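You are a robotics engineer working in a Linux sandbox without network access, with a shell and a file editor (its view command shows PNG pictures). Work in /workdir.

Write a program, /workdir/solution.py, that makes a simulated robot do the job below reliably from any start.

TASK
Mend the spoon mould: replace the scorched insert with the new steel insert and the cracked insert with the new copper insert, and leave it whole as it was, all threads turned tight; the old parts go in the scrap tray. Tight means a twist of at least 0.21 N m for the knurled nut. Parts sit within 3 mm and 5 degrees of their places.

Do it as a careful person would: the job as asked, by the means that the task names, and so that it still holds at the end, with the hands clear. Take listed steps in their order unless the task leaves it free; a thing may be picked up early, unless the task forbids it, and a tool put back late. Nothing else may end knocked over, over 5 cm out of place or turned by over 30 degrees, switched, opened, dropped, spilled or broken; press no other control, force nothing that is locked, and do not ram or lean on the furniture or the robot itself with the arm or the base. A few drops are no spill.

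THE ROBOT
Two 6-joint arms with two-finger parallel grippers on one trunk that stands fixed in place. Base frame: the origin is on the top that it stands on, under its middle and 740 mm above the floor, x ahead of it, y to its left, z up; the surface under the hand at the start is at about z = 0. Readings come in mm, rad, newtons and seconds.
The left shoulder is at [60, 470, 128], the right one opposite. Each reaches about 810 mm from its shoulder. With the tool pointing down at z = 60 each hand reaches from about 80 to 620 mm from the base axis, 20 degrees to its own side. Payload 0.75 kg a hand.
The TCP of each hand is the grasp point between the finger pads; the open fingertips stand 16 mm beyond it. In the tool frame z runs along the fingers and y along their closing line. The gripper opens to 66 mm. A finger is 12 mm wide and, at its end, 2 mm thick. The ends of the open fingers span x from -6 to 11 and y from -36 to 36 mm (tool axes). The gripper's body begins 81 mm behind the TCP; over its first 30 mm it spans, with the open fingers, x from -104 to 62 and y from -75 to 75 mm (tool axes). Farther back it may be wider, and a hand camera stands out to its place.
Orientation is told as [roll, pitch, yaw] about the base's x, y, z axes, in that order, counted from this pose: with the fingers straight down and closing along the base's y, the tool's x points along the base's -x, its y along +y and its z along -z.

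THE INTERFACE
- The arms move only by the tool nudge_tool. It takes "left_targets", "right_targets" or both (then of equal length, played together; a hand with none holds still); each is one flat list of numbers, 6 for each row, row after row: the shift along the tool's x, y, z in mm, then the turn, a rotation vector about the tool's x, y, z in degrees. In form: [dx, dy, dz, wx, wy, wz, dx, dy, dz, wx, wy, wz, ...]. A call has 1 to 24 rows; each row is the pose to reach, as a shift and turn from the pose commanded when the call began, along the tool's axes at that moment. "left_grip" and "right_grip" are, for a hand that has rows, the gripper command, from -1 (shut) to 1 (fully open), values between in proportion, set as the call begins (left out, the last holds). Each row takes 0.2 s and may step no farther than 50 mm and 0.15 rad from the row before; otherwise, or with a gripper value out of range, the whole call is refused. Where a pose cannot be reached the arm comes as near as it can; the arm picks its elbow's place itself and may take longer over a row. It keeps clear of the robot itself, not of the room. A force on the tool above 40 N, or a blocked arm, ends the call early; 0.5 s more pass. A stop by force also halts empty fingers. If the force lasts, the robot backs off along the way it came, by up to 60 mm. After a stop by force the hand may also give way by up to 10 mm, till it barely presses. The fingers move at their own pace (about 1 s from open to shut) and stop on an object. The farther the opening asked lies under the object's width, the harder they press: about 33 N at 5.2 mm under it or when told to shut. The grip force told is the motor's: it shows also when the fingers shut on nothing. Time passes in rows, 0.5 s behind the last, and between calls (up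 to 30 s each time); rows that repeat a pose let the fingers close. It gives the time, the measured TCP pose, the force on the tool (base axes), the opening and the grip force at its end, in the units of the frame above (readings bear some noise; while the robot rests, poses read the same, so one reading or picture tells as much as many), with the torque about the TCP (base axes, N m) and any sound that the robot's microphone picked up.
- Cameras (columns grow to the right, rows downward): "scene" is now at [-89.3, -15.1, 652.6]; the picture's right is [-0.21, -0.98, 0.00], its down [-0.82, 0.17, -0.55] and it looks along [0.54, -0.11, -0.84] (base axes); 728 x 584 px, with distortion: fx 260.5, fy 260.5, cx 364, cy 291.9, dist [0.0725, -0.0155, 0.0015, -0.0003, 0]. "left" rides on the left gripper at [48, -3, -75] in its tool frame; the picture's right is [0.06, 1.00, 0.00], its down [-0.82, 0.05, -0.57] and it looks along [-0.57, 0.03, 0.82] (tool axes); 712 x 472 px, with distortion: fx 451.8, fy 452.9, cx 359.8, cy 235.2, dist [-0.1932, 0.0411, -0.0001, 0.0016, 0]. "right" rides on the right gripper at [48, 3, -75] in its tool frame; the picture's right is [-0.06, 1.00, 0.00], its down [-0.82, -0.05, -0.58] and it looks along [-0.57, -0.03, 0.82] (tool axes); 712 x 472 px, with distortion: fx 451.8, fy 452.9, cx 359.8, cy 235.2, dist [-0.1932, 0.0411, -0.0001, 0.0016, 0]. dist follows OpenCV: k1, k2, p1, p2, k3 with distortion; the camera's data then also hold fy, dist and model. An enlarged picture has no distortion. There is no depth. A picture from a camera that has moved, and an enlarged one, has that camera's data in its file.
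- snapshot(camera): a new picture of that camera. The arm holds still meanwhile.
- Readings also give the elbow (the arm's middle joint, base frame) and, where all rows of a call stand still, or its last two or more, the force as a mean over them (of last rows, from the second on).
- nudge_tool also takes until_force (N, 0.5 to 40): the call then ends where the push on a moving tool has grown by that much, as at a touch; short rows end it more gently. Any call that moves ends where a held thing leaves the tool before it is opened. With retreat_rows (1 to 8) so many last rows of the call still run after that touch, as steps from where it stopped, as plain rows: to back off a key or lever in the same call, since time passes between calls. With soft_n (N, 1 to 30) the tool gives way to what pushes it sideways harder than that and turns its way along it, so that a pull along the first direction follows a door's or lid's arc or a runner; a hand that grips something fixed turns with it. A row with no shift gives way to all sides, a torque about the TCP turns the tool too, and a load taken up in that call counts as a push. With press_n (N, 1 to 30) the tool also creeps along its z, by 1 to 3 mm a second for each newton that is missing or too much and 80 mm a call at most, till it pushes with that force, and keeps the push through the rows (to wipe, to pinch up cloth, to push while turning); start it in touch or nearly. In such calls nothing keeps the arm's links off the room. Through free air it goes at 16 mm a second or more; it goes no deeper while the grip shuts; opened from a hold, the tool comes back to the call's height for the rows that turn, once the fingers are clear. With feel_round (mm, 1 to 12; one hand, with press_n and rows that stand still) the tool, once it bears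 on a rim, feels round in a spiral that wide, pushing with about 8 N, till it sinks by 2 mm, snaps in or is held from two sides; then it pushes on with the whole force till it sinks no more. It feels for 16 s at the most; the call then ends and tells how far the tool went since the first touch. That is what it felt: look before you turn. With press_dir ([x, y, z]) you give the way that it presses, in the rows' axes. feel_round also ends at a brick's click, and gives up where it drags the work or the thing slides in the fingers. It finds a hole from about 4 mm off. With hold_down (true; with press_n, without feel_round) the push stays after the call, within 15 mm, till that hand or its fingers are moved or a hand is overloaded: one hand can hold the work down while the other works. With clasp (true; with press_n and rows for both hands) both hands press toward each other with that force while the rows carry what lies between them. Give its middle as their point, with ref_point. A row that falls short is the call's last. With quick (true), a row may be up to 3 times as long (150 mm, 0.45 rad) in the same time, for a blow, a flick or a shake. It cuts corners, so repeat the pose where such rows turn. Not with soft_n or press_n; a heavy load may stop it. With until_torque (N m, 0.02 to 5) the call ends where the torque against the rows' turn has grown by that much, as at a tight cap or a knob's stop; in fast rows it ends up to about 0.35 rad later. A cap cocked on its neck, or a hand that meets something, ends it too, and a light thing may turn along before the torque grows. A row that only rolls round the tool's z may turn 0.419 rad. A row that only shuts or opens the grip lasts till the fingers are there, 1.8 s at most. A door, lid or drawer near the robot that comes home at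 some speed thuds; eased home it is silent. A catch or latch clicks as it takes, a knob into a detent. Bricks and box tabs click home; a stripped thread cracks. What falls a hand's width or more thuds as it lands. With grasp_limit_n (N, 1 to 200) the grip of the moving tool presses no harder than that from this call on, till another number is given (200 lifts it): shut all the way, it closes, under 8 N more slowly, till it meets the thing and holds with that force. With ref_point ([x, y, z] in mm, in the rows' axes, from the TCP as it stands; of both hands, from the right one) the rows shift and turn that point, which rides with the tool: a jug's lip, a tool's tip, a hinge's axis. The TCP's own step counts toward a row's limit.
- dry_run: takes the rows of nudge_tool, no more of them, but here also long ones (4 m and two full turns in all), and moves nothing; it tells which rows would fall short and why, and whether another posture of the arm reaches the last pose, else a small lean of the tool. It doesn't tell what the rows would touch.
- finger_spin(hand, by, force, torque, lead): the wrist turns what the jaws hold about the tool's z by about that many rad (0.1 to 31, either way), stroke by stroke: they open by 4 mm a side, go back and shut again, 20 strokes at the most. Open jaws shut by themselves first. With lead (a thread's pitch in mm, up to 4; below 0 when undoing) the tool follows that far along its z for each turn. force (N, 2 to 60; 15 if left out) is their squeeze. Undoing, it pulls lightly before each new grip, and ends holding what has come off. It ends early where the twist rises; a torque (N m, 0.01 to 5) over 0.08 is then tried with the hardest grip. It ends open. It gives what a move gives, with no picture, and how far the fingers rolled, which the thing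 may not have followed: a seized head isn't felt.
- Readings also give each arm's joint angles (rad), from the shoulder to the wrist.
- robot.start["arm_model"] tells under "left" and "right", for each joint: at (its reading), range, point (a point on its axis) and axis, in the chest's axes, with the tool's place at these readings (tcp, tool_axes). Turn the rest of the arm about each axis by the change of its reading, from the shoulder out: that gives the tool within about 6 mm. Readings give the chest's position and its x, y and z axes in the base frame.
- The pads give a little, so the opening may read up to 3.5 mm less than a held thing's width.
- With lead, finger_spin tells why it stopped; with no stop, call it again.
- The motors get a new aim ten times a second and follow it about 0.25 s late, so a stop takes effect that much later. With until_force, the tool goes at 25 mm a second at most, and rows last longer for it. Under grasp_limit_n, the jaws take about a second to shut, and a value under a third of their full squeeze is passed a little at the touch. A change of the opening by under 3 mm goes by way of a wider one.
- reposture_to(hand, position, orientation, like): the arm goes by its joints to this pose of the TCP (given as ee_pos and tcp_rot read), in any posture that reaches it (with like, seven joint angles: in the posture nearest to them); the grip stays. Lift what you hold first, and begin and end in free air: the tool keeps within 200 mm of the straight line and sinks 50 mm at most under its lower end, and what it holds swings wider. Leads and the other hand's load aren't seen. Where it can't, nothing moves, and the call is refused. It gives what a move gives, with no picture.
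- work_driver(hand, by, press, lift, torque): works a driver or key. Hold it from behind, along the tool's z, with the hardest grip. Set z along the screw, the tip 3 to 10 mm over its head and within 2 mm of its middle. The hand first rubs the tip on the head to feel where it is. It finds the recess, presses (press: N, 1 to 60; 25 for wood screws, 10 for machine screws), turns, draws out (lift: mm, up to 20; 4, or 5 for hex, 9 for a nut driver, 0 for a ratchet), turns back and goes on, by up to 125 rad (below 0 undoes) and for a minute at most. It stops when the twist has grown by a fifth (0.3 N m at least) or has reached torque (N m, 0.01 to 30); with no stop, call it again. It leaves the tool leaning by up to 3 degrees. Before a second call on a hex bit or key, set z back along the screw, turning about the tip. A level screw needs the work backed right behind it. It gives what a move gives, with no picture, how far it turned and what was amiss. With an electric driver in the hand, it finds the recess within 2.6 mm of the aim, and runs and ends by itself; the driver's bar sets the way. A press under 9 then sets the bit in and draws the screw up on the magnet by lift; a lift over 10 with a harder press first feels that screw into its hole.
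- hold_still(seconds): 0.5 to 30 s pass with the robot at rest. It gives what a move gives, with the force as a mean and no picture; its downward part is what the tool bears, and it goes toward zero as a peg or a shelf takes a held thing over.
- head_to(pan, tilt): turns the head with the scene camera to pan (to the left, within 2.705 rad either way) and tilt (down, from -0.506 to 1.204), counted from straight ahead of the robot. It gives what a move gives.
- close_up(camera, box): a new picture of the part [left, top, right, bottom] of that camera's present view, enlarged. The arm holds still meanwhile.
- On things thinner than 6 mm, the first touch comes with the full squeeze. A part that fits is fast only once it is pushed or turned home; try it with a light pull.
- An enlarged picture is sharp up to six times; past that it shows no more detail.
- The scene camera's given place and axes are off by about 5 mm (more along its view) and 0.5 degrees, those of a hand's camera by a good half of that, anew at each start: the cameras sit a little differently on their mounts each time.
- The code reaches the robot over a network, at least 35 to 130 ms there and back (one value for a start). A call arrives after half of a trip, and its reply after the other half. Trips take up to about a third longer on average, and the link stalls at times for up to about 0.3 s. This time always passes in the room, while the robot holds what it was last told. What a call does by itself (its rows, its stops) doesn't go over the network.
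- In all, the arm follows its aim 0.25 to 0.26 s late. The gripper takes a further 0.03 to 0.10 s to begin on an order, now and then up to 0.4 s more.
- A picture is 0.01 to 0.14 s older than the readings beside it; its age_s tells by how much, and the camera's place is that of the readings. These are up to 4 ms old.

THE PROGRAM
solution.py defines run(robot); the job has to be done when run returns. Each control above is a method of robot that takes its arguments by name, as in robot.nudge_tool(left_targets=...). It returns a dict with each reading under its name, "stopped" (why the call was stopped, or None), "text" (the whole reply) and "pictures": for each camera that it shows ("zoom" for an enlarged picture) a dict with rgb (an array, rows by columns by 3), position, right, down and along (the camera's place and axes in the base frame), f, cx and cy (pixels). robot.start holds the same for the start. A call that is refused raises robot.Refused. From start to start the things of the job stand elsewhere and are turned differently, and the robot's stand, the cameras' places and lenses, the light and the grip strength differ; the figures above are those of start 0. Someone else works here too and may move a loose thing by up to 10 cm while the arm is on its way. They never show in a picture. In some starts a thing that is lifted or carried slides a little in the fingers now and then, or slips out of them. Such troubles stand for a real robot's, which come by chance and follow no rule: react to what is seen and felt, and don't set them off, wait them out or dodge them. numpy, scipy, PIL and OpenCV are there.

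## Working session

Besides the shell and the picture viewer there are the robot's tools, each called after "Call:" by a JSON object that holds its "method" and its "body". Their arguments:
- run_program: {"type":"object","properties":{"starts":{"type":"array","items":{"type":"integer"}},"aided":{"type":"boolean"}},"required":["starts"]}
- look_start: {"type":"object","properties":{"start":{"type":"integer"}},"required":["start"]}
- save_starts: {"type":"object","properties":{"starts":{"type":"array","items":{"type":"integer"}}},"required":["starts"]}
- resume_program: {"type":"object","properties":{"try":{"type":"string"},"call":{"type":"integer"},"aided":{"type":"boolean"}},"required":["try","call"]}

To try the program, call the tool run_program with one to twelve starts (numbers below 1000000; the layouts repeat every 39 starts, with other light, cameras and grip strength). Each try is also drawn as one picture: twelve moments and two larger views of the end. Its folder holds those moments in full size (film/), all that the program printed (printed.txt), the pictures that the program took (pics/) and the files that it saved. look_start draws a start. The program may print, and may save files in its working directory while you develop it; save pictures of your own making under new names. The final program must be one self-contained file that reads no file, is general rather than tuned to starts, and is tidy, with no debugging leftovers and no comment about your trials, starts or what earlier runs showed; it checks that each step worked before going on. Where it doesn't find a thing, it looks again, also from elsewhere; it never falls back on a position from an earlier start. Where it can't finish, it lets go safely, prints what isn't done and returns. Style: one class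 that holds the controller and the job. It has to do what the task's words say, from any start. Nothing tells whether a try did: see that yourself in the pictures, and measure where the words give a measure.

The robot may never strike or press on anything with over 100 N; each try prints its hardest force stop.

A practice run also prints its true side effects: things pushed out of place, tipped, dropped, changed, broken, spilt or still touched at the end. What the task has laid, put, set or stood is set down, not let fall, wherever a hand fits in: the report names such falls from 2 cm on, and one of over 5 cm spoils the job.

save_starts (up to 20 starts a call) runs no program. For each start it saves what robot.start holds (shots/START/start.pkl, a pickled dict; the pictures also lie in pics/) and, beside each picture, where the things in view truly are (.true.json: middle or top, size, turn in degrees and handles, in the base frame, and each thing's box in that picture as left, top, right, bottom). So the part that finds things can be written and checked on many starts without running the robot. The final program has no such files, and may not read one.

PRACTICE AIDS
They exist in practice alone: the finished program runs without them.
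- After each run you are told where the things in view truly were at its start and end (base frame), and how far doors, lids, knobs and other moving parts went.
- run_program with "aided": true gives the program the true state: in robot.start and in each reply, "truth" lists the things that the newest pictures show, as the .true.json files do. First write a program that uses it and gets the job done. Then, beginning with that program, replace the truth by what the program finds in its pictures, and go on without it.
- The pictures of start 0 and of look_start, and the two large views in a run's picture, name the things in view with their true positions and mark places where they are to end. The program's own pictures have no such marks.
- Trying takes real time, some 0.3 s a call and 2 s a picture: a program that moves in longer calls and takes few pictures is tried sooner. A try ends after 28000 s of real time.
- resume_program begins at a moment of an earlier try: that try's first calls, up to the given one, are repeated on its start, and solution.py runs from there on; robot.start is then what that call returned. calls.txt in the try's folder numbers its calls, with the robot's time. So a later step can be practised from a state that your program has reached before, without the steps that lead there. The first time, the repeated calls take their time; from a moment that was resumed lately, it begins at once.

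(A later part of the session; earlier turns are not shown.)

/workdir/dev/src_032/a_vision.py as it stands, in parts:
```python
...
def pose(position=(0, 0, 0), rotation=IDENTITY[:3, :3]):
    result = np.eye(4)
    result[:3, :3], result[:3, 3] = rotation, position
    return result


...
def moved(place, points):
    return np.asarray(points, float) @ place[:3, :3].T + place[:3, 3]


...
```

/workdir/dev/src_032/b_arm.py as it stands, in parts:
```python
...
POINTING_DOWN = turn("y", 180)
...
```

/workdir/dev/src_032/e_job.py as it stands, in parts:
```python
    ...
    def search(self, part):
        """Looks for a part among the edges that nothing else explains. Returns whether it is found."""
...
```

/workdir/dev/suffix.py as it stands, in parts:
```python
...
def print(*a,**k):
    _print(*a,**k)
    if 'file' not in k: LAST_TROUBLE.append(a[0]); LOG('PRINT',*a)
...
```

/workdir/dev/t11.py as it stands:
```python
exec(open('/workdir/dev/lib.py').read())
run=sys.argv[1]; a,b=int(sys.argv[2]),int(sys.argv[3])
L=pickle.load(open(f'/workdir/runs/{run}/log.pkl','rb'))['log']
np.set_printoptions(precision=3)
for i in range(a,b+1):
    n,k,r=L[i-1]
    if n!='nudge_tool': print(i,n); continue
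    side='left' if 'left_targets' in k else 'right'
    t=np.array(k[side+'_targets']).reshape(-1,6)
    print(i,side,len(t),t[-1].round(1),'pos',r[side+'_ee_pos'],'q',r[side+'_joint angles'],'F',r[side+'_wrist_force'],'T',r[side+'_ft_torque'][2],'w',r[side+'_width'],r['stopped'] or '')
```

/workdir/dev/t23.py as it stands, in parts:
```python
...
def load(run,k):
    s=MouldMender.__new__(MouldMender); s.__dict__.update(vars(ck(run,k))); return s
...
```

```bash
cd /workdir; sed -n '/===== 7/,$p' runs/032_start118/log.txt | grep -E "SEARCH|TAKE|PUT|DRAG|DROP|MOVED|PRINT|STOPPED|travel|observe" | cut -c1-220 | head -60
```

```text
 234   369 p47  TAKE scorched insert right proper tilt 0 [-3.  0. 27.] [ 180.    0.    0.]
 235   375 p47  travel right [ 306.6 -110.1  115. ] miss [-0.8 -0.1  2.1]
 236   375 p48  observe scorched insert 0.79 [-43.    0.3  22.2] [ 0.6  0.1 -0.2] TRUE [-43.6   0.2  22. ] yaw 0 tilt 0
 238   377 p49  observe scorched insert 0.72 [-42.7   0.4  22.6] [ 0.6 -0.3 -0.1] TRUE [-43.6   0.2  22. ] yaw 0 tilt 0
 253   392 p49 DROP scorched insert [ 103.9    2.9  107.1] [ 1.2  0.4  3.3] over 12 of 14
 256   396 p49 PRINT While scrapping the scorched insert: dropped on purpose.
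 260   403 p49  travel right [ 300. -440.  220.] miss [ 2.1  1.8 -5.7]
 261   403 p50 MOVED scorched insert [301.0, -98.0, 39.0] -99.0 -> [296.0, -359.0, 21.0] 157.0 tilt 180
 266   403 p55  SEARCH scorched insert True pics 4 cpu 19 [ 217.4   40.9   21.5] [ 179.5    0.8   75.8] t179 TRUE [ 215.    36.1    4. ] yaw -104 tilt 180
 273   403 p62  TAKE scorched insert right makeshift 42 lean 30 air 3.0 tilt 180 [-9.   0.  -1.6] [  0.  30.   0.]
 275   434 p62  travel right [ 284.2 -349.1   89.6] miss [ 1.   0.1 -2.4]
 276   434 p63  observe scorched insert 0.86 [ 216.2   39.7   27.3] [-179.7    1.3   75.5] TRUE [ 215.    36.1    4. ] yaw -104 tilt 180
 278   437 p64  observe scorched insert 0.86 [ 215.9   40.    27.2] [-179.9    0.5   75.4] TRUE [ 215.    36.1    4. ] yaw -104 tilt 180
 291   448 p65  PUT scorched insert right [ 89.8  84.3  35.7] tilt 82 lean 69
 293   459 p65  travel right [ 95.1  81.2  67.9] miss [  0.4   3.6  10.6]
 304   475 p66  travel right [ 300. -440.  220.] miss [ 0.3 -0.5 -1.4]
 308   475 p70  SEARCH scorched insert True pics 4 cpu 18 [-209.8 -299.3   17.5] [178.4  -0.4  68.1] t178 TRUE [-212.2 -296.8   -6. ] yaw -112 tilt 180
 308   475 p70  TAKE scorched insert left makeshift 42 lean 30 air 10.3 tilt 180 [-31.    0.   -1.6] [  0.  30.   0.]
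 310   504 p70  travel left [ -2.  140.1  85.6] miss [-0.5 -0.5 -0.5]
 311   504 p71  observe scorched insert 0.96 [-205.  -294.9   17.3] [ 179.2    1.9   68. ] TRUE [-212.2 -296.8   -6. ] yaw -112 tilt 180
 313   506 p72  observe scorched insert 0.98 [-204.7 -295.5   17.8] [179.3  -0.5  68.1] TRUE [-212.2 -296.8   -6. ] yaw -112 tilt 180
 328   519 p73  PUT scorched insert left [ 144.1   78.7   35.8] tilt 66 lean 84
 330   530 p73 DROP scorched insert [-239.6 -176.3  139.1] [  62.4   51.4  106.4] over 8 of 62
 333   534 p73 PRINT While scrapping the scorched insert: dropped on purpose.
 338   547 p73  travel left [ 300.  440.  220.] miss [-1.6 -0.5 -3.6]
 344   547 p79  SEARCH scorched insert True pics 4 cpu 19 [ -83.7 -200.6   16.8] [ 106.8    0.9   10.6] t107 TRUE [ -83.1 -210.6  -10. ] yaw -170 tilt 105
 351   547 p86  DRAG scorched insert [ -83.8 -200.5   16.2] [ 104.     0.    10.6] TRUE [ -83.1 -210.6  -10. ] yaw -170 tilt 105
 353   581 p86  travel right [118.9 -15.4 116.5] miss [ 1.6  1.6  0.7]
 354   581 p87  observe scorched insert 0.89 [ -82.5 -197.7   16. ] [104.5  -0.6  10. ] TRUE [ -83.1 -210.6  -10. ] yaw -170 tilt 105
 367   606 p87  travel right [ 300. -440.  220.] miss [-0.4 -0.9 -0.4]
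 368   606 p88 MOVED scorched insert [99.0, -26.0, 19.0] 91.0 -> [117.0, -27.0, 22.0] 89.0 tilt 43
 371   606 p91  SEARCH scorched insert True pics 4 cpu 22 [ -84.9 -186.2    7.6] [ -42.2   -0.2 -171.5] t42 TRUE [ -84.9 -192.7   -7. ] yaw -172 tilt 43
 371   606 p91  DRAG scorched insert [ -84.9 -186.2    7.6] [ -42.2   -0.2 -171.5] TRUE [ -84.9 -192.7   -7. ] yaw -172 tilt 43
 373   635 p91  travel right [104.9 -24.7 119.2] miss [ 0.1 -0.5  0.6]
 374   635 p92  observe scorched insert 0.72 [ -83.8 -182.6    8.4] [ -41.8    0.6 -171.7] TRUE [ -84.9 -192.7   -7. ] yaw -172 tilt 43
 388   657 p92  travel right [ 300. -440.  220.] miss [ 0.4  0.2 -0.2]
 389   657 p93 MOVED scorched insert [117.0, -27.0, 22.0] 89.0 -> [96.0, -5.0, 11.0] 90.0 tilt 0
 392   657 p96  SEARCH scorched insert True pics 4 cpu 22 [-101.9 -217.6   -6. ] [  -0.8   -0.1 -171.1] t1 TRUE [-103.4 -216.8   -6. ] yaw -171 tilt 0
 392   657 p96  DRAG scorched insert [-101.9 -217.8   -6. ] [  -0.    -0.  -171.1] TRUE [-103.4 -216.8   -6. ] yaw -171 tilt 0
 394   687 p96  travel right [ 84.1  -3.  108.5] miss [-0.4  0.2  0.7]
 395   687 p97  observe scorched insert 0.78 [-100.7 -214.    -4.6] [  -0.4    1.  -171.4] TRUE [-103.4 -216.8   -6. ] yaw -171 tilt 0
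 410   710 p97  travel right [ 300. -440.  220.] miss [ 0.9 -0.9 -0.2]
 411   710 p98 MOVED scorched insert [96.0, -5.0, 11.0] 90.0 -> [88.0, 24.0, 11.0] 88.0 tilt 0
 414   710 p101  SEARCH scorched insert True pics 4 cpu 21 [-128.6 -230.8   -5.9] [  -0.9   -0.  -172.4] t1 TRUE [-130.7 -229.3   -6. ] yaw -173 tilt 0
 414   710 p101  DRAG scorched insert [-128.5 -231.    -5.9] [  -0.    -0.  -172.4] TRUE [-130.7 -229.3   -6. ] yaw -173 tilt 0
 416   738 p101  travel left [  83.7   10.6  108.6] miss [ 0.9  0.2  2.7]
 417   738 p102  observe scorched insert 0.78 [-126.2 -227.5   -4.9] [  -0.1   -0.6 -172.6] TRUE [-130.7 -229.3   -6. ] yaw -173 tilt 0
 433   762 p102  travel left [ 300.  440.  220.] miss [ 1.  -0.4 -0.4]
 434   762 p103 MOVED scorched insert [88.0, 24.0, 11.0] 88.0 -> [94.0, 43.0, 11.0] 88.0 tilt 0
 437   762 p106  SEARCH scorched insert True pics 4 cpu 19 [-148.8 -227.5   -5.4] [  -0.8   -0.4 -172.7] t1 TRUE [-150.4 -226.3   -6. ] yaw -173 tilt 0
 437   762 p106  TAKE scorched insert left makeshift 34 lean 20 air 8.5 tilt 0 [22.8 -0.  26.5] [180.  20.  -0.]
 439   787 p106  travel left [ 100.4  104.    77.6] miss [-0.3 -0.9 -1.5]
 440   787 p107  observe scorched insert 0.71 [-144.6 -224.9   -5.7] [  -0.3    0.4 -173.1] TRUE [-150.4 -226.3   -6. ] yaw -173 tilt 0
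 442   790 p108  observe scorched insert 0.69 [-145.7 -224.5   -5.9] [  -0.7    0.1 -173.2] TRUE [-150.4 -226.3   -6. ] yaw -173 tilt 0
 456   804 p108 PRINT While scrapping the scorched insert: the scorched insert has slipped out.
 461   815 p108  travel left [ 300.  440.  220.] miss [ 0.5 -0.3 -1.1]
 467   815 p114  SEARCH scorched insert True pics 4 cpu 18 [-149.3 -226.2   -5.5] [  -0.8   -0.2 -173.2] t1 TRUE [-150.8 -224.3   -6. ] yaw -174 tilt 0
 474   815 p121  TAKE scorched insert left makeshift 34 lean 20 air 8.8 tilt 0 [22.8 -0.  26.5] [180.  20.  -0.]
 476   844 p121  travel left [ 102.   104.2   77.5] miss [-2.5  0.6 -2.2]
 477   844 p122  observe scorched insert 0.72 [-147.1 -222.6   -5.8] [  -0.3    0.4 -173.5] TRUE [-158.  -223.5   -6. ] yaw -173 tilt 0
```

```bash
cd /workdir; sed -n '/===== 7/,$p' runs/032_start118/log.txt | grep -E "SEARCH|TAKE|PUT|DRAG|DROP|MOVED|PRINT|STOPPED|travel|observe| lift" | cut -c1-220 | sed -n '68,125p' | awk '$1>560'; python dev/t11.py 032_start118 752 760 | cut -c1-230
```

```text
 564   956 p157  TAKE scorched insert right proper tilt 0 [-3.  0. 27.] [ 180.    0.    0.]
 566   984 p157  travel right [ 142.2   91.5   86.8] miss [-0.5 -1.3  4.6]
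 567   984 p158  observe scorched insert 0.82 [-189.9 -179.3   -4.1] [   0.7    0.6 -140.9] TRUE [-192.  -181.3   -6. ] yaw -141 tilt 0
 569   986 p159  observe scorched insert 0.75 [-189.9 -179.3   -5.3] [   0.9    0.5 -141. ] TRUE [-192.  -181.3   -6. ] yaw -141 tilt 0
 583  1000 p159  lift True 7 19.312954111176676 [-1.1 -2.3 19.2] sag [ -0.1 -41.  -11.5   0.8   1.7  -1.8]
 584  1003 p159 DROP scorched insert [-159.2 -138.8  103.1] [  -4.2   -2.2 -123.8] over 26 of 37
 587  1006 p159 PRINT While scrapping the scorched insert: dropped on purpose.
 591  1014 p159  travel right [ 300. -440.  220.] miss [-0.3 -1.5 -1. ]
 592  1014 p160 MOVED scorched insert [145.0, 77.0, 11.0] 120.0 -> [192.0, 47.0, 22.0] 110.0 tilt 84
 597  1014 p165  SEARCH scorched insert True pics 4 cpu 15 [-163.8 -142.1   15. ] [  84.6    0.5 -151.2] t85 TRUE [-169.7 -130.2   -6. ] yaw -151 tilt 84
 604  1014 p172  TAKE scorched insert right makeshift 23 lean 12 air 12.8 tilt 85 [  5.5  18.2  11.5] [-90.   0. 170.]
 606  1041 p172  travel right [ 189.    47.6  102. ] miss [-1.6 -1.3 -3.7]
 607  1041 p173  observe scorched insert 0.88 [-162.2 -138.6   16.3] [  85.8    0.5 -151.1] TRUE [-169.7 -130.2   -6. ] yaw -151 tilt 84
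 609  1044 p174  observe scorched insert 0.86 [-162.2 -139.4   15.7] [  87.1    0.4 -151.1] TRUE [-169.7 -130.2   -6. ] yaw -151 tilt 84
 627  1060 p174  lift True 14 60.930755811493725 [-0.5 -0.9 57.3] sag [  0.6 -41.8  -6.4  -1.1   1.9   0.8]
 628  1060 p175  PUT scorched insert right [ 163.8   62.8   15.6] tilt 36 lean 54
 629  1066 p175 PRINT While scrapping the scorched insert: the right arm did not get where it was sent.
 633  1069 p175  lift True 3 139.24863462611648 [-2.4  0.8 26.4] sag [ -3.5  70.7  62.6  50.7 -39.1 162.9]
 634  1074 p175 PRINT While scrapping the scorched insert: the right arm did not get where it was sent.
 641  1080 p175  lift True 6 298.7155279569678 [  5.5   1.2  33.8] sag [  19.9 -133.2  352.8  -28.  -217.4   72.2]
 642  1082 p175  travel right [ 300. -440.  220.] miss [ 12.1   4.2   9. ]
 652  1082 p185  PUT scorched insert right [ 163.8   62.9   15.9] tilt 36 lean 54
 654  1095 p185 PRINT While scrapping the scorched insert: the right arm did not get where it was sent.
 657  1098 p185  lift True 2 299.2179088795412 [  0.1 -35.3 -21.9] sag [ -31.7  -20.5  522.   131.6 -154.3  440.9]
 659  1105 p185 PRINT While scrapping the scorched insert: the right arm did not get where it was sent.
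 666  1111 p185  lift True 6 290.08753819942575 [  8.1   0.1  31. ] sag [  45.1 -165.6  527.5  -29.2 -331.6  117. ]
 667  1111 p186  PUT scorched insert right [ 85.   85.7  19.6] tilt 35 lean 57
 673  1140 p186 PRINT While letting go: the right arm did not get where it was sent.
 677  1143 p186  lift True 3 239.99012626608686 [-1.8  4.  14. ] sag [  31.9  197.7  280.2   98.2 -349.6   99.4]
 679  1151 p186 PRINT While letting go: the right arm did not get where it was sent.
 688  1159 p186  lift True 8 304.13118985786525 [20.7 -0.8 50.8] sag [  -9.4 -398.8  906.9 -297.  -412.7  112. ]
 689  1162 p186 PRINT While letting go: the right arm did not get where it was sent.
 698  1170 p186  lift True 8 147.90285331686488 [  9.7 -11.9  30.9] sag [   7.4 -315.4  566.9 -370.7 -145.7  434.8]
 699  1173 p186 PRINT While letting go: the right arm did not get where it was sent.
 708  1180 p186  lift True 8 239.83892338840522 [ 6.9 -8.1 38. ] sag [  49.6 -362.2  598.3 -371.7 -107.   369.4]
 709  1183 p186 PRINT While letting go: the right arm did not get where it was sent.
 718  1190 p186  lift True 8 232.45772821000176 [ 7.7 -6.1 38.8] sag [  61.5 -358.   566.3 -373.3  -80.2  390.9]
 719  1193 p186 PRINT While letting go: the right arm did not get where it was sent.
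752 right 1 [  1.3  -1.4 -10.    0.1  -2.4   0.3] pos [440.1, -423.3, 254.0] q [0.01, -0.079, 0.0, 1.609, 0.22, 1.384, -0.379] F [12.0, 0.4, 0.9] T 0.06 w 22.6 
753 right 1 [-2.9  1.9  8.4  0.1  3.7 -0.1] pos [439.2, -419.5, 254.2] q [0.031, -0.061, 0.0, 1.581, 0.195, 1.419, -0.361] F [-12.9, -1.0, -12.7] T -0.02 w 22.6 
754 right 1 [-1.4 -1.2 -5.7  0.2  0.1  0.4] pos [440.0, -420.5, 259.7] q [0.03, -0.052, 0.0, 1.553, 0.194, 1.445, -0.353] F [-12.8, 0.0, -13.1] T -0.05 w 22.6 
755 right 1 [-1.4 -1.2 -5.7  0.2  0.1  0.4] pos [441.0, -423.0, 265.0] q [0.023, -0.049, 0.0, 1.531, 0.194, 1.464, -0.351] F [-12.8, 0.8, -13.2] T -0.07 w 22.6 
756 right 1 [-1.4 -1.2 -5.8  0.2  0.1  0.4] pos [440.8, -424.4, 270.7] q [0.023, -0.049, 0.0, 1.511, 0.187, 1.482, -0.342] F [-12.5, -0.7, -14.0] T -0.01 w 22.6 
757 right 1 [-1.4 -1.2 -5.9  0.2  0.1  0.4] pos [441.8, -426.0, 277.4] q [0.019, -0.04, 0.0, 1.478, 0.187, 1.51, -0.333] F [-11.2, 0.1, -11.5] T -0.02 w 22.6 
758 right 1 [-1.4 -1.2 -6.   0.2  0.1  0.4] pos [442.0, -427.4, 284.0] q [0.017, -0.038, 0.0, 1.454, 0.182, 1.531, -0.326] F [-12.0, 0.8, -13.8] T 0.0 w 22.6 
759 right 1 [-1.5 -1.2 -6.   0.2  0.   0.4] pos [443.1, -429.8, 289.4] q [0.01, -0.037, 0.0, 1.433, 0.18, 1.545, -0.316] F [-12.4, 1.4, -13.2] T -0.05 w 22.6 
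760 right 9 [147.2 -24.   75.9  14.3   5.   12.6] pos [334.8, -483.4, 176.5] q [0.009, -0.36, 0.0, 2.121, -0.084, 1.232, -0.061] F [10.5, -1.2, -0.2] T -0.02 w 22.6 
```

```bash
cd /workdir; sed -n '/===== 11/,$p' runs/032_start117/log.txt | grep -E "SEARCH|TAKE|PUT|DRAG|DROP|MOVED|PRINT|STOPPED" | cut -c1-200 | head -24; echo; sed -n '/===== 10/,$p' runs/032_start121/log.txt | grep -E "SEARCH|TAKE|PUT|DRAG|DROP|MOVED|PRINT|STOPPED" | cut -c1-200 | head -48
```

```text
 479   698 p111  TAKE retainer frame right proper tilt 0 [-3.   0.  19.5] [ 180.    0.    0.]
 496   722 p114 DROP retainer frame [ 12.  -91.7 102.8] [-0.3 -0.6 -3.4] over 10 of 20
 499   725 p114 PRINT While fitting the retainer frame: dropped on purpose.
 509   732 p120  SEARCH retainer frame True pics 4 cpu 30 [  14.9 -110.9   -0.6] [  8.8  -0.2 -12.3] t9 TRUE [  13.6 -113.1   -6. ] yaw -12 tilt 9
 517   732 p128  DRAG retainer frame [  14.9 -111.    -0.6] [  8.8  -0.2 -12.2] TRUE [  13.6 -113.1   -6. ] yaw -12 tilt 9
 538   799 p133  SEARCH retainer frame True pics 4 cpu 29 [  13.9 -108.7    0.3] [  8.4   0.3 -12.9] t8 TRUE [  12.1 -109.8   -6. ] yaw -13 tilt 9
 538   799 p133  DRAG retainer frame [  13.9 -108.7    0.3] [  8.4   0.3 -12.9] TRUE [  12.1 -109.8   -6. ] yaw -13 tilt 9
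 559   860 p138  SEARCH retainer frame True pics 4 cpu 28 [  14.7 -108.9    0.2] [  8.4   0.3 -13. ] t8 TRUE [  12.9 -110.9   -6. ] yaw -13 tilt 9
 559   860 p138  DRAG retainer frame [  14.7 -108.9    0.2] [  8.4   0.3 -13. ] TRUE [  12.9 -110.9   -6. ] yaw -13 tilt 9
 580   920 p143  SEARCH retainer frame True pics 4 cpu 29 [  15.8 -109.2    0. ] [  8.4   0.2 -13. ] t8 TRUE [  13.9 -111.1   -6. ] yaw -13 tilt 9
 580   920 p143  DRAG retainer frame [  15.8 -109.2    0. ] [  8.4   0.2 -13. ] TRUE [  13.9 -111.1   -6. ] yaw -13 tilt 9
 602   983 p148  SEARCH retainer frame True pics 4 cpu 28 [  16.6 -109.5    0. ] [  8.3   0.3 -13. ] t8 TRUE [  14.9 -111.3   -6. ] yaw -13 tilt 9
 602   983 p148  DRAG retainer frame [  16.6 -109.5    0. ] [  8.3   0.3 -13. ] TRUE [  14.9 -111.3   -6. ] yaw -13 tilt 9
 623  1044 p153  SEARCH retainer frame True pics 4 cpu 28 [  17.7 -109.9   -0.1] [  8.2   0.2 -13.1] t8 TRUE [  15.9 -111.5   -6. ] yaw -13 tilt 9
 623  1044 p153  DRAG retainer frame [  17.7 -109.9   -0.1] [  8.2   0.2 -13.1] TRUE [  15.9 -111.5   -6. ] yaw -13 tilt 9
 637  1096 p154 PRINT While fitting the retainer frame: the retainer frame can't be set upright.
 649  1109 p160  SEARCH retainer frame True pics 4 cpu 29 [  18.7 -110.3    0. ] [  8.1   0.2 -13.1] t8 TRUE [  16.9 -111.6   -6. ] yaw -13 tilt 9
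 657  1109 p168  DRAG retainer frame [  18.7 -110.3    0. ] [  8.1   0.2 -13.1] TRUE [  16.9 -111.6   -6. ] yaw -13 tilt 9
 679  1176 p173  SEARCH retainer frame True pics 4 cpu 28 [  19.8 -110.6   -0.1] [  8.1   0.2 -13.2] t8 TRUE [  17.9 -111.8   -6. ] yaw -14 tilt 9
 679  1176 p173  DRAG retainer frame [  19.8 -110.6   -0.1] [  8.1   0.2 -13.2] TRUE [  17.9 -111.8   -6. ] yaw -14 tilt 9
 701  1237 p178  SEARCH retainer frame True pics 4 cpu 28 [  20.7 -110.9   -0. ] [  8.    0.2 -13.2] t8 TRUE [  18.7 -113.    -6. ] yaw -14 tilt 9
 701  1237 p178  DRAG retainer frame [  20.7 -110.9   -0. ] [  8.    0.2 -13.2] TRUE [  18.7 -113.    -6. ] yaw -14 tilt 9
 722  1297 p183  SEARCH retainer frame True pics 4 cpu 28 [  22.3 -111.3   -0.2] [  8.    0.2 -13.3] t8 TRUE [  20.6 -113.3   -6. ] yaw -14 tilt 9
 722  1297 p183  DRAG retainer frame [  22.3 -111.3   -0.2] [  8.    0.2 -13.3] TRUE [  20.6 -113.3   -6. ] yaw -14 tilt 9

 416   604 p79  TAKE copper insert right makeshift 42 lean 19 air 7.0 tilt 175 [-7.4  0.  -3.1] [  0.  20.   0.]
 439   631 p82  PUT copper insert right [ 142.3   58.7   40.8] tilt 89 lean 72
 457   661 p87  SEARCH copper insert True pics 4 cpu 15 [ -87.  -195.5   16.9] [177.5  -0.4  76.7] t177 TRUE [ -86.9 -195.    -6. ] yaw -103 tilt 180
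 457   661 p87  TAKE copper insert left makeshift 42 lean 20 air 10.2 tilt 180 [ 7.4 -0.  -3.1] [   0.   20.  180.]
 475   696 p90  PUT copper insert left [ 131.9   88.2   36.1] tilt 90 lean 69
 493   725 p95  SEARCH copper insert True pics 4 cpu 16 [ -55.3 -156.6   21.8] [ 164.5   -3.2 -123.7] t164 TRUE [ -57.6 -154.2   -7. ] yaw -125 tilt 169
 493   725 p95  TAKE copper insert left makeshift 42 lean 28 air 6.8 tilt 164 [-7.4  0.  -3.1] [  0.  20.   0.]
 512   762 p98  PUT copper insert left [ 140.3   65.1   40.8] tilt 89 lean 72
 532   793 p103  SEARCH copper insert True pics 4 cpu 17 [ -38.  -178.4   17.7] [ 177.4    0.1    1.4] t177 TRUE [ -37.6 -177.9   -6. ] yaw -179 tilt 180
 532   793 p103  TAKE copper insert left makeshift 42 lean 20 air 10.0 tilt 180 [-29.4   0.   -3.1] [  0.  20.   0.]
 555   834 p106  PUT copper insert left [ 135.6   69.6   35. ] tilt 76 lean 84
 575   868 p111  SEARCH copper insert True pics 4 cpu 19 [ -39.1 -201.2   19.1] [-176.3   -2.1  -24. ] t176 TRUE [ -39.  -199.2   -6. ] yaw -24 tilt 180
 575   868 p111  TAKE copper insert left makeshift 42 lean 30 air 7.7 tilt 180 [-31.    0.   -1.6] [  0.  30.   0.]
 595   908 p114  PUT copper insert left [ 129.2   75.4   33.6] tilt 69 lean 81
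 615   940 p119  SEARCH copper insert True pics 4 cpu 16 [ -97.5 -177.3   -5.3] [ -0.    0.5 -51.6] t0 TRUE [ -97.3 -176.2   -6. ] yaw -52 tilt 0
 615   940 p119  TAKE copper insert right proper tilt 0 [-3.  0. 27.] [ 180.    0.    0.]
 636   980 p121 PRINT While fitting the copper insert: the copper insert can't be set upright.
 660   998 p129  SEARCH left nut True pics 4 cpu 9 [-189.5  -65.2    0.3] [  0.7   1.2 -22.1] t1 TRUE [-188.5  -64.5    0. ] yaw 143 tilt 0
 688  1036 p142  TAKE retainer frame right proper tilt 1 [-3.   0.  19.5] [ 180.    0.    0.]
 704  1059 p145 DROP retainer frame [  4.   -2.3 107.3] [-0.2  0.1  0.2] over 10 of 20
 707  1063 p145 PRINT While fitting the retainer frame: dropped on purpose.
 720  1071 p154  SEARCH retainer frame True pics 4 cpu 29 [  7.5 -29.4  77.7] [-57.2   3.9   2.8] t57 TRUE [ 3.2 -1.6 79. ] yaw 0 tilt 0
 731  1071 p165  TAKE retainer frame right makeshift 16 lean 33 air 27.4 tilt 57 [ -5.5 -29.2   8. ] [-90.   0. -10.]
 739  1120 p167 PRINT While fitting the retainer frame: the fingers did not close on the retainer frame.
 744  1129 p168 MOVED retainer frame [306.0, -45.0, 93.0] -97.0 -> [307.0, -42.0, 43.0] -97.0 tilt 0
 757  1129 p181  SEARCH retainer frame True pics 4 cpu 29 [  2.3 -49.1  63.2] [-58.9   5.9   3.5] t59 TRUE [ 0.1 -1.  29. ] yaw 0 tilt 0
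 764  1129 p188  TAKE retainer frame right makeshift 16 lean 33 air 15.7 tilt 59 [ -7.4 -28.1   8. ] [-90.   0. -20.]
 773  1180 p190 PRINT While fitting the retainer frame: the fingers did not close on the retainer frame.
 794  1188 p207  TAKE retainer frame right makeshift 16 lean 40 air 8.4 tilt 54 [ -1.4 -30.4   8. ] [-90.   0.  10.]
 801  1208 p209 PRINT While fitting the retainer frame: the fingers did not close on the retainer frame.
 822  1217 p226  TAKE retainer frame right makeshift 16 lean 49 air 33.1 tilt 54 [  3.  -30.1   8. ] [-90.   0.  30.]
 838  1246 p228 PRINT While fitting the retainer frame: the fingers did not close on the retainer frame.
 860  1256 p245  TAKE retainer frame right makeshift 16 lean 40 air 6.6 tilt 54 [ -7.4 -28.1   8. ] [-90.   0. -20.]
 872  1281 p247 PRINT While fitting the retainer frame: the fingers did not close on the retainer frame.
 893  1290 p264  TAKE retainer frame right makeshift 16 lean 34 air 15.3 tilt 57 [ -5.5 -29.2   8. ] [-90.   0. -10.]
 904  1313 p266 PRINT While fitting the retainer frame: the fingers did not close on the retainer frame.
 925  1322 p283  TAKE retainer frame left makeshift 16 lean 34 air 15.1 tilt 57 [  1.4 -30.4   8. ] [  90.    0.  170.]
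 948  1357 p285 PRINT While fitting the retainer frame: the fingers did not close on the retainer frame.
 988  1436 p309  SEARCH scrap tray True pics 18 cpu 16 [288.9 -22.5   0.7] [   0.1   -0.4 -179.2] t0 TRUE [287.1 -24.2   0. ] yaw 0 tilt 0
1002  1443 p322  SEARCH left nut True pics 12 cpu 24 [-187.8  -68.3    0. ] [  0.    0.  -70.9] t0 TRUE [-189.4  -65.6    0. ] yaw 143 tilt 0
1007  1443 p327  SEARCH right nut True pics 4 cpu 7 [157.3 -83.9  -0.5] [  0.    0.  -47.1] t0 TRUE [156.2 -82.6   0. ] yaw -83 tilt 0
1015  1443 p335  SEARCH sprue plate True pics 7 cpu 62 [ 230.2 -264.7   -6. ] [ 0.   0.   6.8] t0 TRUE [ 228.1 -266.2   -6. ] yaw 6 tilt 0
1026  1650 p344  SEARCH retainer frame True pics 8 cpu 137 [ 0.4 -2.3 29.5] [-1.3 -0.2  0.3] t1 TRUE [-1.  -0.1 29. ] yaw 0 tilt 0
1033  1688 p349  SEARCH scorched insert True pics 4 cpu 15 [286.2 -54.2  -1. ] [ 0.   0.  -2.6] t0 TRUE [286.  -56.6   4. ] yaw -1 tilt 0
1037  1688 p353  SEARCH cracked insert True pics 3 cpu 24 [285.2   7.5  -1. ] [ 0.   0.   2.2] t0 TRUE [ 286.3    6.9    4. ] yaw 0 tilt 0
1039  1688 p355  TAKE retainer frame right proper tilt 1 [-3.   0.  19.5] [ 180.    0.    0.]
1070  1758 p360 PRINT While fitting the retainer frame: the mould is not where it was.
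1075  1764 p360 DROP retainer frame [ 187.8   20.1  155.3] [  0.7   1.1 -38.3] over 14 of 18
```

```bash
cd /workdir; python dev/t11.py 032_start118 627 635 | cut -c1-230; python - <<'EOF'
import pickle
L=pickle.load(open('/workdir/runs/032_start118/log.pkl','rb'))['log']
for i in (628,629,630): print(i,L[i-1][0],L[i-1][2]['text'][:700].replace('\n',' | '),'\n')
EOF
grep -h "did not get" runs/0[23]*/printed.txt | sort | uniq -c | sort -rn | head; grep -c "fell short\|as near" runs/03*/calls.txt | grep -v ":0" | head
```

```text
627 right 1 [ 1.2 -0.2 -5.3 -0.   0.1  0. ] pos [191.9, 46.5, 97.7] q [1.381, 0.819, 0.0, 0.74, -0.162, 1.721, -0.616] F [-3.3, -20.2, -9.3] T 0.05 w 22.6 
628 snapshot
629 right 23 [-39.3  30.6  28.4  44.2   8.3  42.6] pos [157.8, 66.9, 152.0] q [1.679, 0.883, 0.0, 0.7, -0.927, 1.799, 0.258] F [2.3, -17.8, -5.5] T 0.28 w 22.6 
630 right 1 [ -1.4 -21.  -17.5  -0.5  -1.4  -1.7] pos [155.7, 67.2, 158.6] q [1.682, 0.885, 0.0, 0.677, -0.927, 1.812, 0.187] F [1.2, -7.4, -10.1] T 0.25 w 22.6 
631 right 1 [ -1.2 -15.3 -11.8  -0.8  -1.2   1.6] pos [155.0, 68.9, 171.7] q [1.682, 0.878, 0.0, 0.639, -0.929, 1.824, 0.166] F [0.3, -2.3, -10.9] T 0.25 w 22.6 
632 right 1 [ 0.1 -3.1 -3.3  0.2 -2.  -0.2] pos [153.3, 69.4, 180.0] q [1.689, 0.836, 0.0, 0.689, -0.932, 1.789, 0.188] F [-4.0, 31.3, -0.6] T -0.19 w 22.6 
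633 right 1 [ 0.  -4.3 -2.8  0.3 -0.5 -1.2] pos [153.3, 67.9, 184.9] q [1.691, 0.817, 0.0, 0.712, -0.939, 1.782, 0.178] F [-4.0, 31.2, -0.6] T -0.24 w 22.6 
634 right 22 [ 459.1 -211.9  146.8  -44.8   47.5   72.4] pos [323.8, -432.7, 243.7] q [0.105, -0.23, 0.0, 1.773, 0.049, 1.714, 0.131] F [-11.0, -0.7, -12.1] T -0.06 w 22.6 
635 right 2 [-14.1   5.2 -66.4  -1.   -4.5  -0.4] pos [345.6, -431.1, 309.3] q [0.096, -0.18, 0.0, 1.499, 0.059, 1.857, 0.129] F [-10.3, -1.0, -13.0] T -0.01 w 22.6 
628 snapshot taken 

629 nudge_tool clock: 1065.8 | left_ee_pos: [299.1, 437.6, 221.4] | left_tcp_rot: [-0.017, -0.01, -0.002] | left_wrist_force: [-0.4, -0.8, 0.0] | left_ft_torque: [0.0, -0.02, 0.01] | left_width: 47.6 | left_grasp_force: 0.0 | left_joint angles: [0.12, -0.396, 0.0, 1.99, 0.016, 1.536, 0.119] | left_elbow: [-1.1, 477.0, 428.0] | right_ee_pos: [157.8, 66.9, 152.0] | right_tcp_rot: [-0.948, -0.063, 1.344] | right_wrist_force: [2.3, -17.8, -5.5] | right_ft_torque: [0.2, -0.09, 0.28] | right_width: 22.6 | right_grasp_force: 33.3 | right_joint angles: [1.679, 0.883, 0.0, 0.7, -0.927, 1.799, 0.258] | right_elbow: [31.1, -202.0, 271.9] | right hand out of reach, approached as far as the arm can: row 17 (row 17: the arm would meet the robot's body;  

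630 nudge_tool clock: 1066.6 | left_ee_pos: [299.1, 437.6, 221.4] | left_tcp_rot: [-0.017, -0.01, -0.002] | left_wrist_force: [-1.0, -0.3, -0.1] | left_ft_torque: [0.01, 0.01, 0.02] | left_width: 47.6 | left_grasp_force: 0.1 | left_joint angles: [0.12, -0.396, 0.0, 1.99, 0.016, 1.536, 0.119] | left_elbow: [-1.1, 477.0, 428.0] | right_ee_pos: [155.7, 67.2, 158.6] | right_tcp_rot: [-0.946, -0.017, 1.379] | right_wrist_force: [1.2, -7.4, -10.1] | right_ft_torque: [0.19, 0.22, 0.25] | right_width: 22.6 | right_grasp_force: 32.7 | right_joint angles: [1.682, 0.885, 0.0, 0.677, -0.927, 1.812, 0.187] | right_elbow: [29.9, -202.0, 272.1] | right joints allow a turn about the tool's z of: [2.793, -3.142] | chest position: [-0.3, -0.1, 128.0] | chest ax 

     10 While letting go: the right arm did not get where it was sent.
      7 While tightening the right nut: the left arm did not get where it was sent.
      4 While scrapping the scorched insert: the right arm did not get where it was sent.
      1 While fitting the copper insert: the left arm did not get where it was sent.
      1 FAILED RuntimeError('the right arm did not get where it was sent')
```

```bash
cd /workdir; awk '$1>=704 && $1<=760' runs/032_start121/log.txt | grep -E "recognise|SEARCH|observe|find_mould" | cut -c1-200 | head -50
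```

```text
 716  1071 p150  find_mould ['0.60', '0.61', '0.32', '0.42'] [ 0.1 -0.2  0. ] [ 0.   0.  -0.1]
 717  1071 p151   recognise retainer frame 151 0.60 165 [  8.  -32.7  82.8] [-57.2   3.6   2.7]
 718  1071 p152   recognise retainer frame 152 0.58 196 [  3.4   3.   79. ] [33.2 -0.   0.3]
 719  1071 p153   recognise retainer frame 153 0.65 223 [  7.7 -33.2  83.7] [-57.2   3.9   2.8]
 720  1071 p154   recognise retainer frame 154 0.59 160 [  8.9 -35.8  87.7] [  57.2   -3.6 -177.3]
 720  1071 p154  SEARCH retainer frame True pics 4 cpu 29 [  7.5 -29.4  77.7] [-57.2   3.9   2.8] t57 TRUE [ 3.2 -1.6 79. ] yaw 0 tilt 0
 721  1071 p155   recognise scrap tray 155 0.83 396 [287.4 -22.8  -1.3] [   0.1   -0.5 -179.7]
 722  1071 p156   recognise left nut 156 0.78 50 [-189.5  -65.    -0.2] [  0.9   0.8 -22. ]
 723  1071 p157   recognise right nut 157 0.88 65 [157.7 -80.8  -0.8] [  0.5   0.6 -83. ]
 724  1071 p158   recognise sprue plate 158 0.90 523 [ 229.4 -262.8   -7.3] [-0.1  0.7  6.8]
 725  1071 p159   recognise scorched insert 159 0.85 203 [286.1 -54.5   3.1] [ 0.2  0.5 -0.9]
 726  1071 p160   recognise cracked insert 160 0.82 211 [ 286.2    8.6    3. ] [ 0.3  0.4  0.2]
 731  1071 p165  find_mould ['0.60', '0.60', '0.45', '0.31'] [ 0.1 -0.   0. ] [ 0.  0. -0.]
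 733  1112 p166  observe retainer frame 0.77 [  9.2 -23.   70.6] [-58.2   0.8   0.5] TRUE [ 3.2 -1.6 79. ] yaw 0 tilt 0
 735  1115 p167  observe retainer frame 0.74 [  9.1 -21.2  67.6] [-58.6   0.    0.2] TRUE [ 3.2 -1.6 79. ] yaw 0 tilt 0
 748  1129 p172  find_mould ['0.52', '0.52', '0.38', '0.40'] [-0.5  1.8  0. ] [ 0.  0.  0.]
 749  1129 p173   recognise scrap tray 173 0.81 381 [288.6 -23.7   0.2] [  -0.2   -0.3 -179.6]
 750  1129 p174   recognise left nut 174 0.79 51 [-190.   -65.6    0.9] [  0.7   1.5 -22. ]
 751  1129 p175   recognise right nut 175 0.90 67 [158.5 -81.6   0.3] [  0.3   0.8 -83. ]
 752  1129 p176   recognise sprue plate 176 0.90 521 [ 230.1 -264.4   -5.5] [ 0.1  0.6  6.8]
 753  1129 p177   recognise retainer frame 177 0.38 -75 [ 10.4 -29.   63.6] [-57.7   0.1   0.1]
 754  1129 p178   recognise retainer frame 178 0.88 513 [ 0.3 -3.1 33.2] [-0.8  0.3  0.2]
 757  1129 p181   recognise retainer frame 181 0.64 200 [  1.9 -43.7  54.2] [  58.9   -5.9 -176.5]
 757  1129 p181  SEARCH retainer frame True pics 4 cpu 29 [  2.3 -49.1  63.2] [-58.9   5.9   3.5] t59 TRUE [ 0.1 -1.  29. ] yaw 0 tilt 0
 758  1129 p182   recognise scorched insert 182 0.86 221 [287.2 -55.6   4.8] [ 0.5  0.3 -1. ]
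 759  1129 p183   recognise cracked insert 183 0.82 224 [ 287.5    8.2    4.4] [ 0.8  0.2  0.1]
```

```bash
cd /workdir; sed -n '/===== 7/,/===== 8/p' runs/032_start122/log.txt | grep -E "SEARCH|TAKE|PUT|DROP|PRINT|STOPPED" | cut -c1-150 | awk '{$2="";$3="";print}' | sed -e 's/scorched insert/si/; s/True pics [0-9]* cpu [0-9]*//' | head -64; grep -c DRAG runs/032_start122/log.txt
```

```text
279   TAKE si right proper tilt 0 [-3. 0. 27.] [ 180. 0. 0.]
295   DROP si [ 15.2 -11.3 103.5] [-0. -0.4 -0.9] over 12 of 14
298   PRINT While scrapping the si: dropped on purpose.
308   SEARCH si  [ -2.2 -114.2 22.2] [ 157.9 1.2 176.1] t158 TRUE [ -2.5 -109.2 -8. ] yaw -4 tilt 1
335   SEARCH si  [ -0.3 -114.1 21.8] [-158.9 -0.5 -2.3] t159 TRUE [ -0.5 -109.4 -7. ] yaw -3 tilt 1
354   SEARCH si  [ 1.2 -114.4 21.7] [ 159. 0.5 177.2] t159 TRUE [ 0.4 -110.5 -7. ] yaw -3 tilt 1
373   SEARCH si  [ 2.7 -114.9 20.7] [ 158.6 2.7 175.6] t158 TRUE [ 2.4 -110.6 -7. ] yaw -4 tilt 1
392   SEARCH si  [ 2.9 -116.8 23.7] [-154.3 -12.6 -8.9] t152 TRUE [ 4.3 -111.8 -8. ] yaw -4 tilt 1
392   TAKE si right makeshift 42 lean 25 air 1.1 tilt 152 [20.6 0. -5.4] [ 0. -10. 0.]
398   PRINT While scrapping the si: the right hand has met something.
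431   SEARCH si  [ 4.4 -117.1 24.4] [-155. -12.4 -9.7] t152 TRUE [ 5.3 -111.9 -7. ] yaw -5 tilt
450   SEARCH si  [ 6. -114.5 18.5] [-158.1 -8.1 -7.2] t157 TRUE [ 5.3 -111.9 -7. ] yaw -4 tilt
470   SEARCH si  [ 8.1 -116.7 21.3] [-168.2 0.8 -3.9] t168 TRUE [ 7.3 -112.1 -7. ] yaw -4 tilt
489   SEARCH si  [ 14.8 -116.4 21.9] [ 158.6 0.8 176. ] t159 TRUE [ 14.2 -112.7 -8. ] yaw -4 tilt
508   SEARCH si  [ 16.5 -117.5 23.3] [159.9 -0.6 177.8] t160 TRUE [ 16.1 -113.8 -7. ] yaw -3 tilt 162
522   PRINT While scrapping the si: the scorched insert can't be set upright.
533   SEARCH si  [ 17.5 -117.5 21.7] [ 156. 0.1 177.5] t156 TRUE [ 17.1 -113.9 -8. ] yaw -4 tilt
559   SEARCH si  [ 19.4 -118.4 22.5] [169.8 -2.2 176.7] t170 TRUE [ 19.1 -114.1 -7. ] yaw -4 tilt 163
579   SEARCH si  [ 20.9 -118.6 23.1] [159.2 -0.6 177.6] t159 TRUE [ 21.1 -114.3 -7. ] yaw -4 tilt 162
598   SEARCH si  [ 23.6 -118.6 22.1] [170.1 -1.8 176.7] t170 TRUE [ 23.1 -114.4 -7. ] yaw -4 tilt 163
618   SEARCH si  [ 25.9 -118.2 21.6] [-164.8 -0.4 -3.6] t165 TRUE [ 25.1 -114.6 -7. ] yaw -4 tilt
638   SEARCH si  [ 27.2 -118.3 21.7] [164.5 -0.2 176.9] t165 TRUE [ 26.1 -114.7 -7. ] yaw -4 tilt 163
651   PRINT While scrapping the si: the scorched insert can't be set upright.
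662   SEARCH si  [ 28.4 -118.7 22.2] [ 163.6 0.6 176.2] t164 TRUE [ 27.1 -114.8 -7. ] yaw -4 tilt
689   SEARCH si  [ 29.7 -118.6 21.7] [-164.4 -0.4 -3.8] t164 TRUE [ 29.1 -115. -7. ] yaw -4 tilt
708   SEARCH si  [ 30.9 -118.9 22.6] [-159.1 -1.2 -4.6] t159 TRUE [ 30.2 -114.1 -7. ] yaw -5 tilt
727   SEARCH si  [ 33.7 -119.5 21.8] [ 166.4 0.1 176.6] t166 TRUE [ 33.1 -115.3 -7. ] yaw -4 tilt
746   SEARCH si  [ 36.1 -120.1 22.6] [-171.1 2. -3.8] t171 TRUE [ 35.1 -115.5 -7. ] yaw -4 tilt
767   SEARCH si  [ 43.1 -118.9 21.8] [ 159.9 1.2 176.8] t160 TRUE [ 42.1 -115.1 -7. ] yaw -4 tilt
781   PRINT While scrapping the si: the scorched insert can't be set upright.
792   SEARCH si  [ 45.1 -120.4 22.5] [ 164.7 1.1 177.5] t165 TRUE [ 45. -116.4 -7. ] yaw -3 tilt
818   SEARCH si  [ 46.6 -120.6 22.5] [-164.2 -0.7 -2.6] t164 TRUE [ 46. -116.5 -7. ] yaw -3 tilt
837   SEARCH si  [ 48.8 -119.9 20.7] [-160.4 -0.7 -2.6] t160 TRUE [ 48. -116.6 -7. ] yaw -4 tilt
856   SEARCH si  [ 50.2 -120.5 21.3] [-165.6 -0.2 -2.7] t166 TRUE [ 49. -116.7 -7. ] yaw -3 tilt
876   SEARCH si  [ 51.5 -120.9 22. ] [ 165. 0.6 176.9] t165 TRUE [ 51. -116.9 -7. ] yaw -4 tilt
895   SEARCH si  [ 53. -120.7 21.4] [ 164.8 0.5 176.8] t165 TRUE [ 52. -117. -7.] yaw -4 tilt 164
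909   PRINT While scrapping the si: the scorched insert can't be set upright.
920   SEARCH si  [ 54.7 -120.6 20.6] [-164.5 -0.8 -3.8] t165 TRUE [ 54. -117.2 -7. ] yaw -4 tilt
946   SEARCH si  [ 55.4 -121. 22.2] [-159.4 -1.7 -4.4] t159 TRUE [ 56.1 -116.3 -7. ] yaw -4 tilt
966   SEARCH si  [ 57.8 -121.7 21.7] [-165.6 -0.8 -2.8] t166 TRUE [ 58. -117.5 -7. ] yaw -3 tilt
986   SEARCH si  [ 62.1 -121.4 22.4] [ 164.2 0.4 177.2] t164 TRUE [ 62.1 -116.9 -7. ] yaw -3 tilt
1005   SEARCH si  [ 67.9 -120.4 21.5] [ 161. 0.2 177.3] t161 TRUE [ 68. -117.4 -7. ] yaw -3 tilt
1026   SEARCH si  [ 70.7 -121.4 19.8] [ 171.9 1.3 -175.5] t172 TRUE [ 69.8 -120.5 -6. ] yaw 4 tilt 1
1026   TAKE si right makeshift 42 lean 20 air 4.0 tilt 172 [-29.4 0. -3.1] [ 0. 20. 0.]
1044   PRINT While scrapping the si: the scorched insert can't be set upright.
1055   DROP si [226.9 -79.6 176.6] [ 173.8 22.8 -120.9] over 18 of 20
1058   PRINT While scrapping the si: dropped on purpose.
1068   SEARCH si  [232.6 -54.3 22.1] [ 179.8 1.1 54.9] t179 TRUE [228.8 -58.2 4. ] yaw 55 tilt 180
1075   TAKE si right makeshift 42 lean 20 air 4.3 tilt 180 [-7.4 0. -3.1] [ 0. 20. 0.]
1092   PUT si right [ 51.5 90.8 40.8] tilt 88 lean 72
1110   SEARCH si  [-255.6 -250.5 17.5] [ 177.6 0. 52.2] t178 TRUE [-255.6 -248.7 -6. ] yaw 52 tilt
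1110   TAKE si left makeshift 42 lean 30 air 6.7 tilt 180 [-31. 0. -1.6] [ 0. 30. 0.]
1129   PUT si left [ 154. 79.9 38.2] tilt 69 lean 84
1154   SEARCH si  [-243.1 -107.6 -2. ] [10.1 1.2 -5.4] t10 TRUE [-242.4 -108.3 -6. ] yaw -6 tilt 9
1154   TAKE si left proper tilt 10 [ 3. -0. 27.] [ 180. 0. 180.]
1172   PUT si left [ 150. 70. 0.] tilt 0 lean 0
1183   TAKE si right proper tilt 0 [-3. 0. 27.] [ 180. 0. 0.]
1208   DROP si [183.4 -61.4 112.2] [ 2. 1. -3.7] over 8 of 26
1211   PRINT While scrapping the si: dropped on purpose.
1221   SEARCH si  [201.8 -58.9 4.8] [-0.1 -0. -9.5] t0 TRUE [201.6 -58.8 4. ] yaw -10 tilt 0
1228   TAKE si right proper tilt 0 [-3. 0. 27.] [ 180. 0. 0.]
1242   PUT si right [ 257.8 -351.9 10. ] tilt 0 lean 0
33
```

```bash
cd /workdir; cat > dev/t31.py <<'EOF'
exec(open('/workdir/dev/lib.py').read())
import re
rows=[]
for d in sorted(glob.glob('/workdir/runs/03[12]_*')+glob.glob('/workdir/runs/029_*')):
    try: L=pickle.load(open(d+'/log.pkl','rb'))['log']
    except Exception: continue
    for i,(n,k,r) in enumerate(L):
        if n!='nudge_tool': continue
        side='left' if 'left_targets' in k else 'right'
        R=Rotation.from_euler('xyz',r[side+'_tcp_rot']).as_matrix()
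        H=pose(r[side+'_ee_pos'],R)@POINTING_DOWN
        w=moved(H,(0,0,-200))[:2]; s=np.array([60,470 if side=='left' else -470.])
        t=np.clip(-s@(w-s)/((w-s)@(w-s)),0,1); dist=np.linalg.norm(s+t*(w-s))
        m=re.search(r'out of reach[^\n]*',r['text'])
        rows.append((dist,d[-12:],i+1,side,np.round(H[:3,3]),np.round(w),m.group(0)[48:170] if m else ''))
rows.sort(key=lambda r:r[0])
seen=set();c=0
for r in rows:
    if (r[1],r[2]//15) in seen: continue
    seen.add((r[1],r[2]//15)); print('%.0f'%r[0],*r[1:]); c+=1
    if c>22: break
print('---- short rows')
seen=set()
for r in rows:
    if r[-1] and (r[1],r[2]//40) not in seen: seen.add((r[1],r[2]//40)); print('%.0f'%r[0],*r[1:])
EOF
python dev/t31.py | cut -c1-230 | head -50
```

```text
3 032_start118 633 right [153.  68. 185.] [-8. 86.] 
8 032_start118 629 right [158.  67. 152.] [-2. 96.] row 17 (row 17: the arm would meet the robot's body; short by 7.0 mm and 0.017 rad)
17 032_start118 654 right [140.  70. 245.] [-28.  67.] row 1 (row 1: the arm would meet the robot's body; short by 14.0 mm and 0.017 rad)
42 032_start123 427 left [165.  75. 168.] [21. 36.] 
58 /029_start48 486 left [169. 100. 166.] [48. 33.] 
60 /031_start78 388 right [60. 98. 80.] [60. 90.] 
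69 /031_start78 390 right [ 75. 115.  54.] [ 71. 104.] 
70 /029_start46 455 left [139. -56. 110.] [ 72. -92.] 
73 /031_start90 200 right [ 139. -194.   42.] [ 54. -49.] 
73 /031_start78 405 right [ 80. 117.  42.] [ 76. 106.] 
77 032_start118 416 left [ 72.  11. 106.] [76. 11.] 
78 032_start118 394 right [ 82. -10. 107.] [77. -6.] 
80 032_start119 531 right [88. 89. 79.] [84. 81.] 
82 /029_start46 663 right [130.  98.  56.] [ 86. 101.] 
89 /029_start46 653 right [139.  91.  60.] [95. 99.] 
90 032_start118 428 left [86. 21. 40.] [88. 22.] 
92 032_start119 544 right [103.  93.  29.] [98. 83.] 
93 032_start121 476 left [162. 107. 143.] [29. 88.] 
93 /031_start96 269 right [109.  65.  82.] [97. 58.] 
96 032_start119 614 right [105.  72.  77.] [102.  65.] 
97 032_start134 442 right [102.  80.  85.] [104.  85.] 
97 032_start134 345 right [103.  79.  82.] [104.  86.] 
99 /029_start46 562 right [103.  84.  89.] [106.  78.] 
---- short rows
8 032_start118 629 right [158.  67. 152.] [-2. 96.] row 17 (row 17: the arm would meet the robot's body; short by 7.0 mm and 0.017 rad)
17 032_start118 654 right [140.  70. 245.] [-28.  67.] row 1 (row 1: the arm would meet the robot's body; short by 14.0 mm and 0.017 rad)
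318 /031_start78 477 left [ 80. 234.  50.] [ 20. 318.] row 5 (row 5: the arm would meet the robot's body; short by 5.0 mm and 0.0 rad)
```

```bash
cd /workdir; for f in t18 t20 t21 t22 t25; do echo "--- $f"; head -c 420 dev/$f.py; echo; done; cat dev/sub.py; cat dev/right.py
```

```text
--- t18
exec(open('/workdir/dev/t15.py').read().split("if __name__=='__main__' and sys.argv[0].endswith('t15.py')")[0])
def upgrade(s):
    s.chance=np.random.default_rng(0)
    for p in (s.tray,*s.parts): p.reach=535 if p.long else 570
    for a in s.arms:
        if not hasattr(a,'width'): a.width=0; a.makeshift=False
    for b in s.relay:
        if not hasattr(b,'bottom'): b.bottom=-np.inf
class Off(MouldMender):
    def
--- t20
exec(open('/workdir/dev/t18.py').read().split("if __name__=='__main__' and sys.argv[0].endswith('t18.py')")[0])
for n,c in enumerate([c for p in sys.argv[1].split(',') for c in cases(p)]):
    if n%int(sys.argv[3])!=int(sys.argv[2]): continue
    f=f'/tmp/found_{c.run}_{c.k}.pkl'
    if not os.path.exists(f): continue
    s,part=off(c); t0=time.time(); pl=pickle.load(open(f,'rb')); s.place_part(part,pl)
    if verdic
--- t21
exec(open('/workdir/dev/t18.py').read().split("if __name__=='__main__' and sys.argv[0].endswith('t18.py')")[0])
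def topview(blocks,spots,room):
    x,y=np.mgrid[560:-120:-2,420:-560:-2]; P=np.stack([x,y,0*x],-1).astype(float)
    im=np.full((*x.shape,3),235,np.uint8)
    for b in blocks: im[gap(P,b)<0]=(150,150,150) if b.top>0 else (200,200,200)
    for p,r in sorted(zip(spots,room),key=lambda t:t[1]): cv2.circle(im,
--- t22
exec(open('/workdir/dev/lib.py').read())
rows=[]
for run in runs('025')+runs('029')+runs('031'):
    L=pickle.load(open(f'/workdir/runs/{run}/log.pkl','rb'))['log']
    for i,(n,k,r) in enumerate(L):
        if n!='nudge_tool': continue
        side='left' if 'left_targets' in k else 'right'
        q=r[side+'_joint angles']; F=np.array(r[side+'_wrist_force']); w=r[side+'_width']; p=r[side+'_ee_pos']
        rows.app
--- t25
exec(open('/workdir/dev/t23.py').read().split("if sys.argv[0].endswith('t23.py')")[0])
for run in runs('025')+runs('029'):
    s=load(run,1); upgrade(s); out=[]
    for p in (s.steel,s.copper):
        g=s.proper_grasp(p)
        if g: h=(p.place@g[1])[None]; out.append('%s%s r%.0f a%.0f'%(g[0].side[0],'' if np.allclose(g[1],p.grip) else "'",hand_room(g[0],h,p,s.obstacles(p,False))[0],way_in(h,p.width,s.solids(p))[0]
def sub(f,a,b,n=1):
    s=open(f).read(); assert s.count(a)>=1,(f,a); assert n==0 or s.count(a)==n,(f,a,s.count(a)); open(f,'w').write(s.replace(a,b))
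A,B,C,D,E=['/workdir/src/'+x for x in('a_vision.py','b_arm.py','c_parts.py','d_control.py','e_job.py')]
S='/workdir/dev/suffix.py'
def EXPERIMENT(s):
    lost=[p for p in s.parts if p.lost][-1:]
    part=[p for p in s.parts if p.name==NAME][0]
    part.lost,part.seated=True,False
    s.attempt('righting',lambda: s.park(s.pick(part)))
    s.rest(*s.arms); s.scan(*TABLE_VIEWS[0]); LOG('END',s.true_of(part))
NAME='sprue plate'
```

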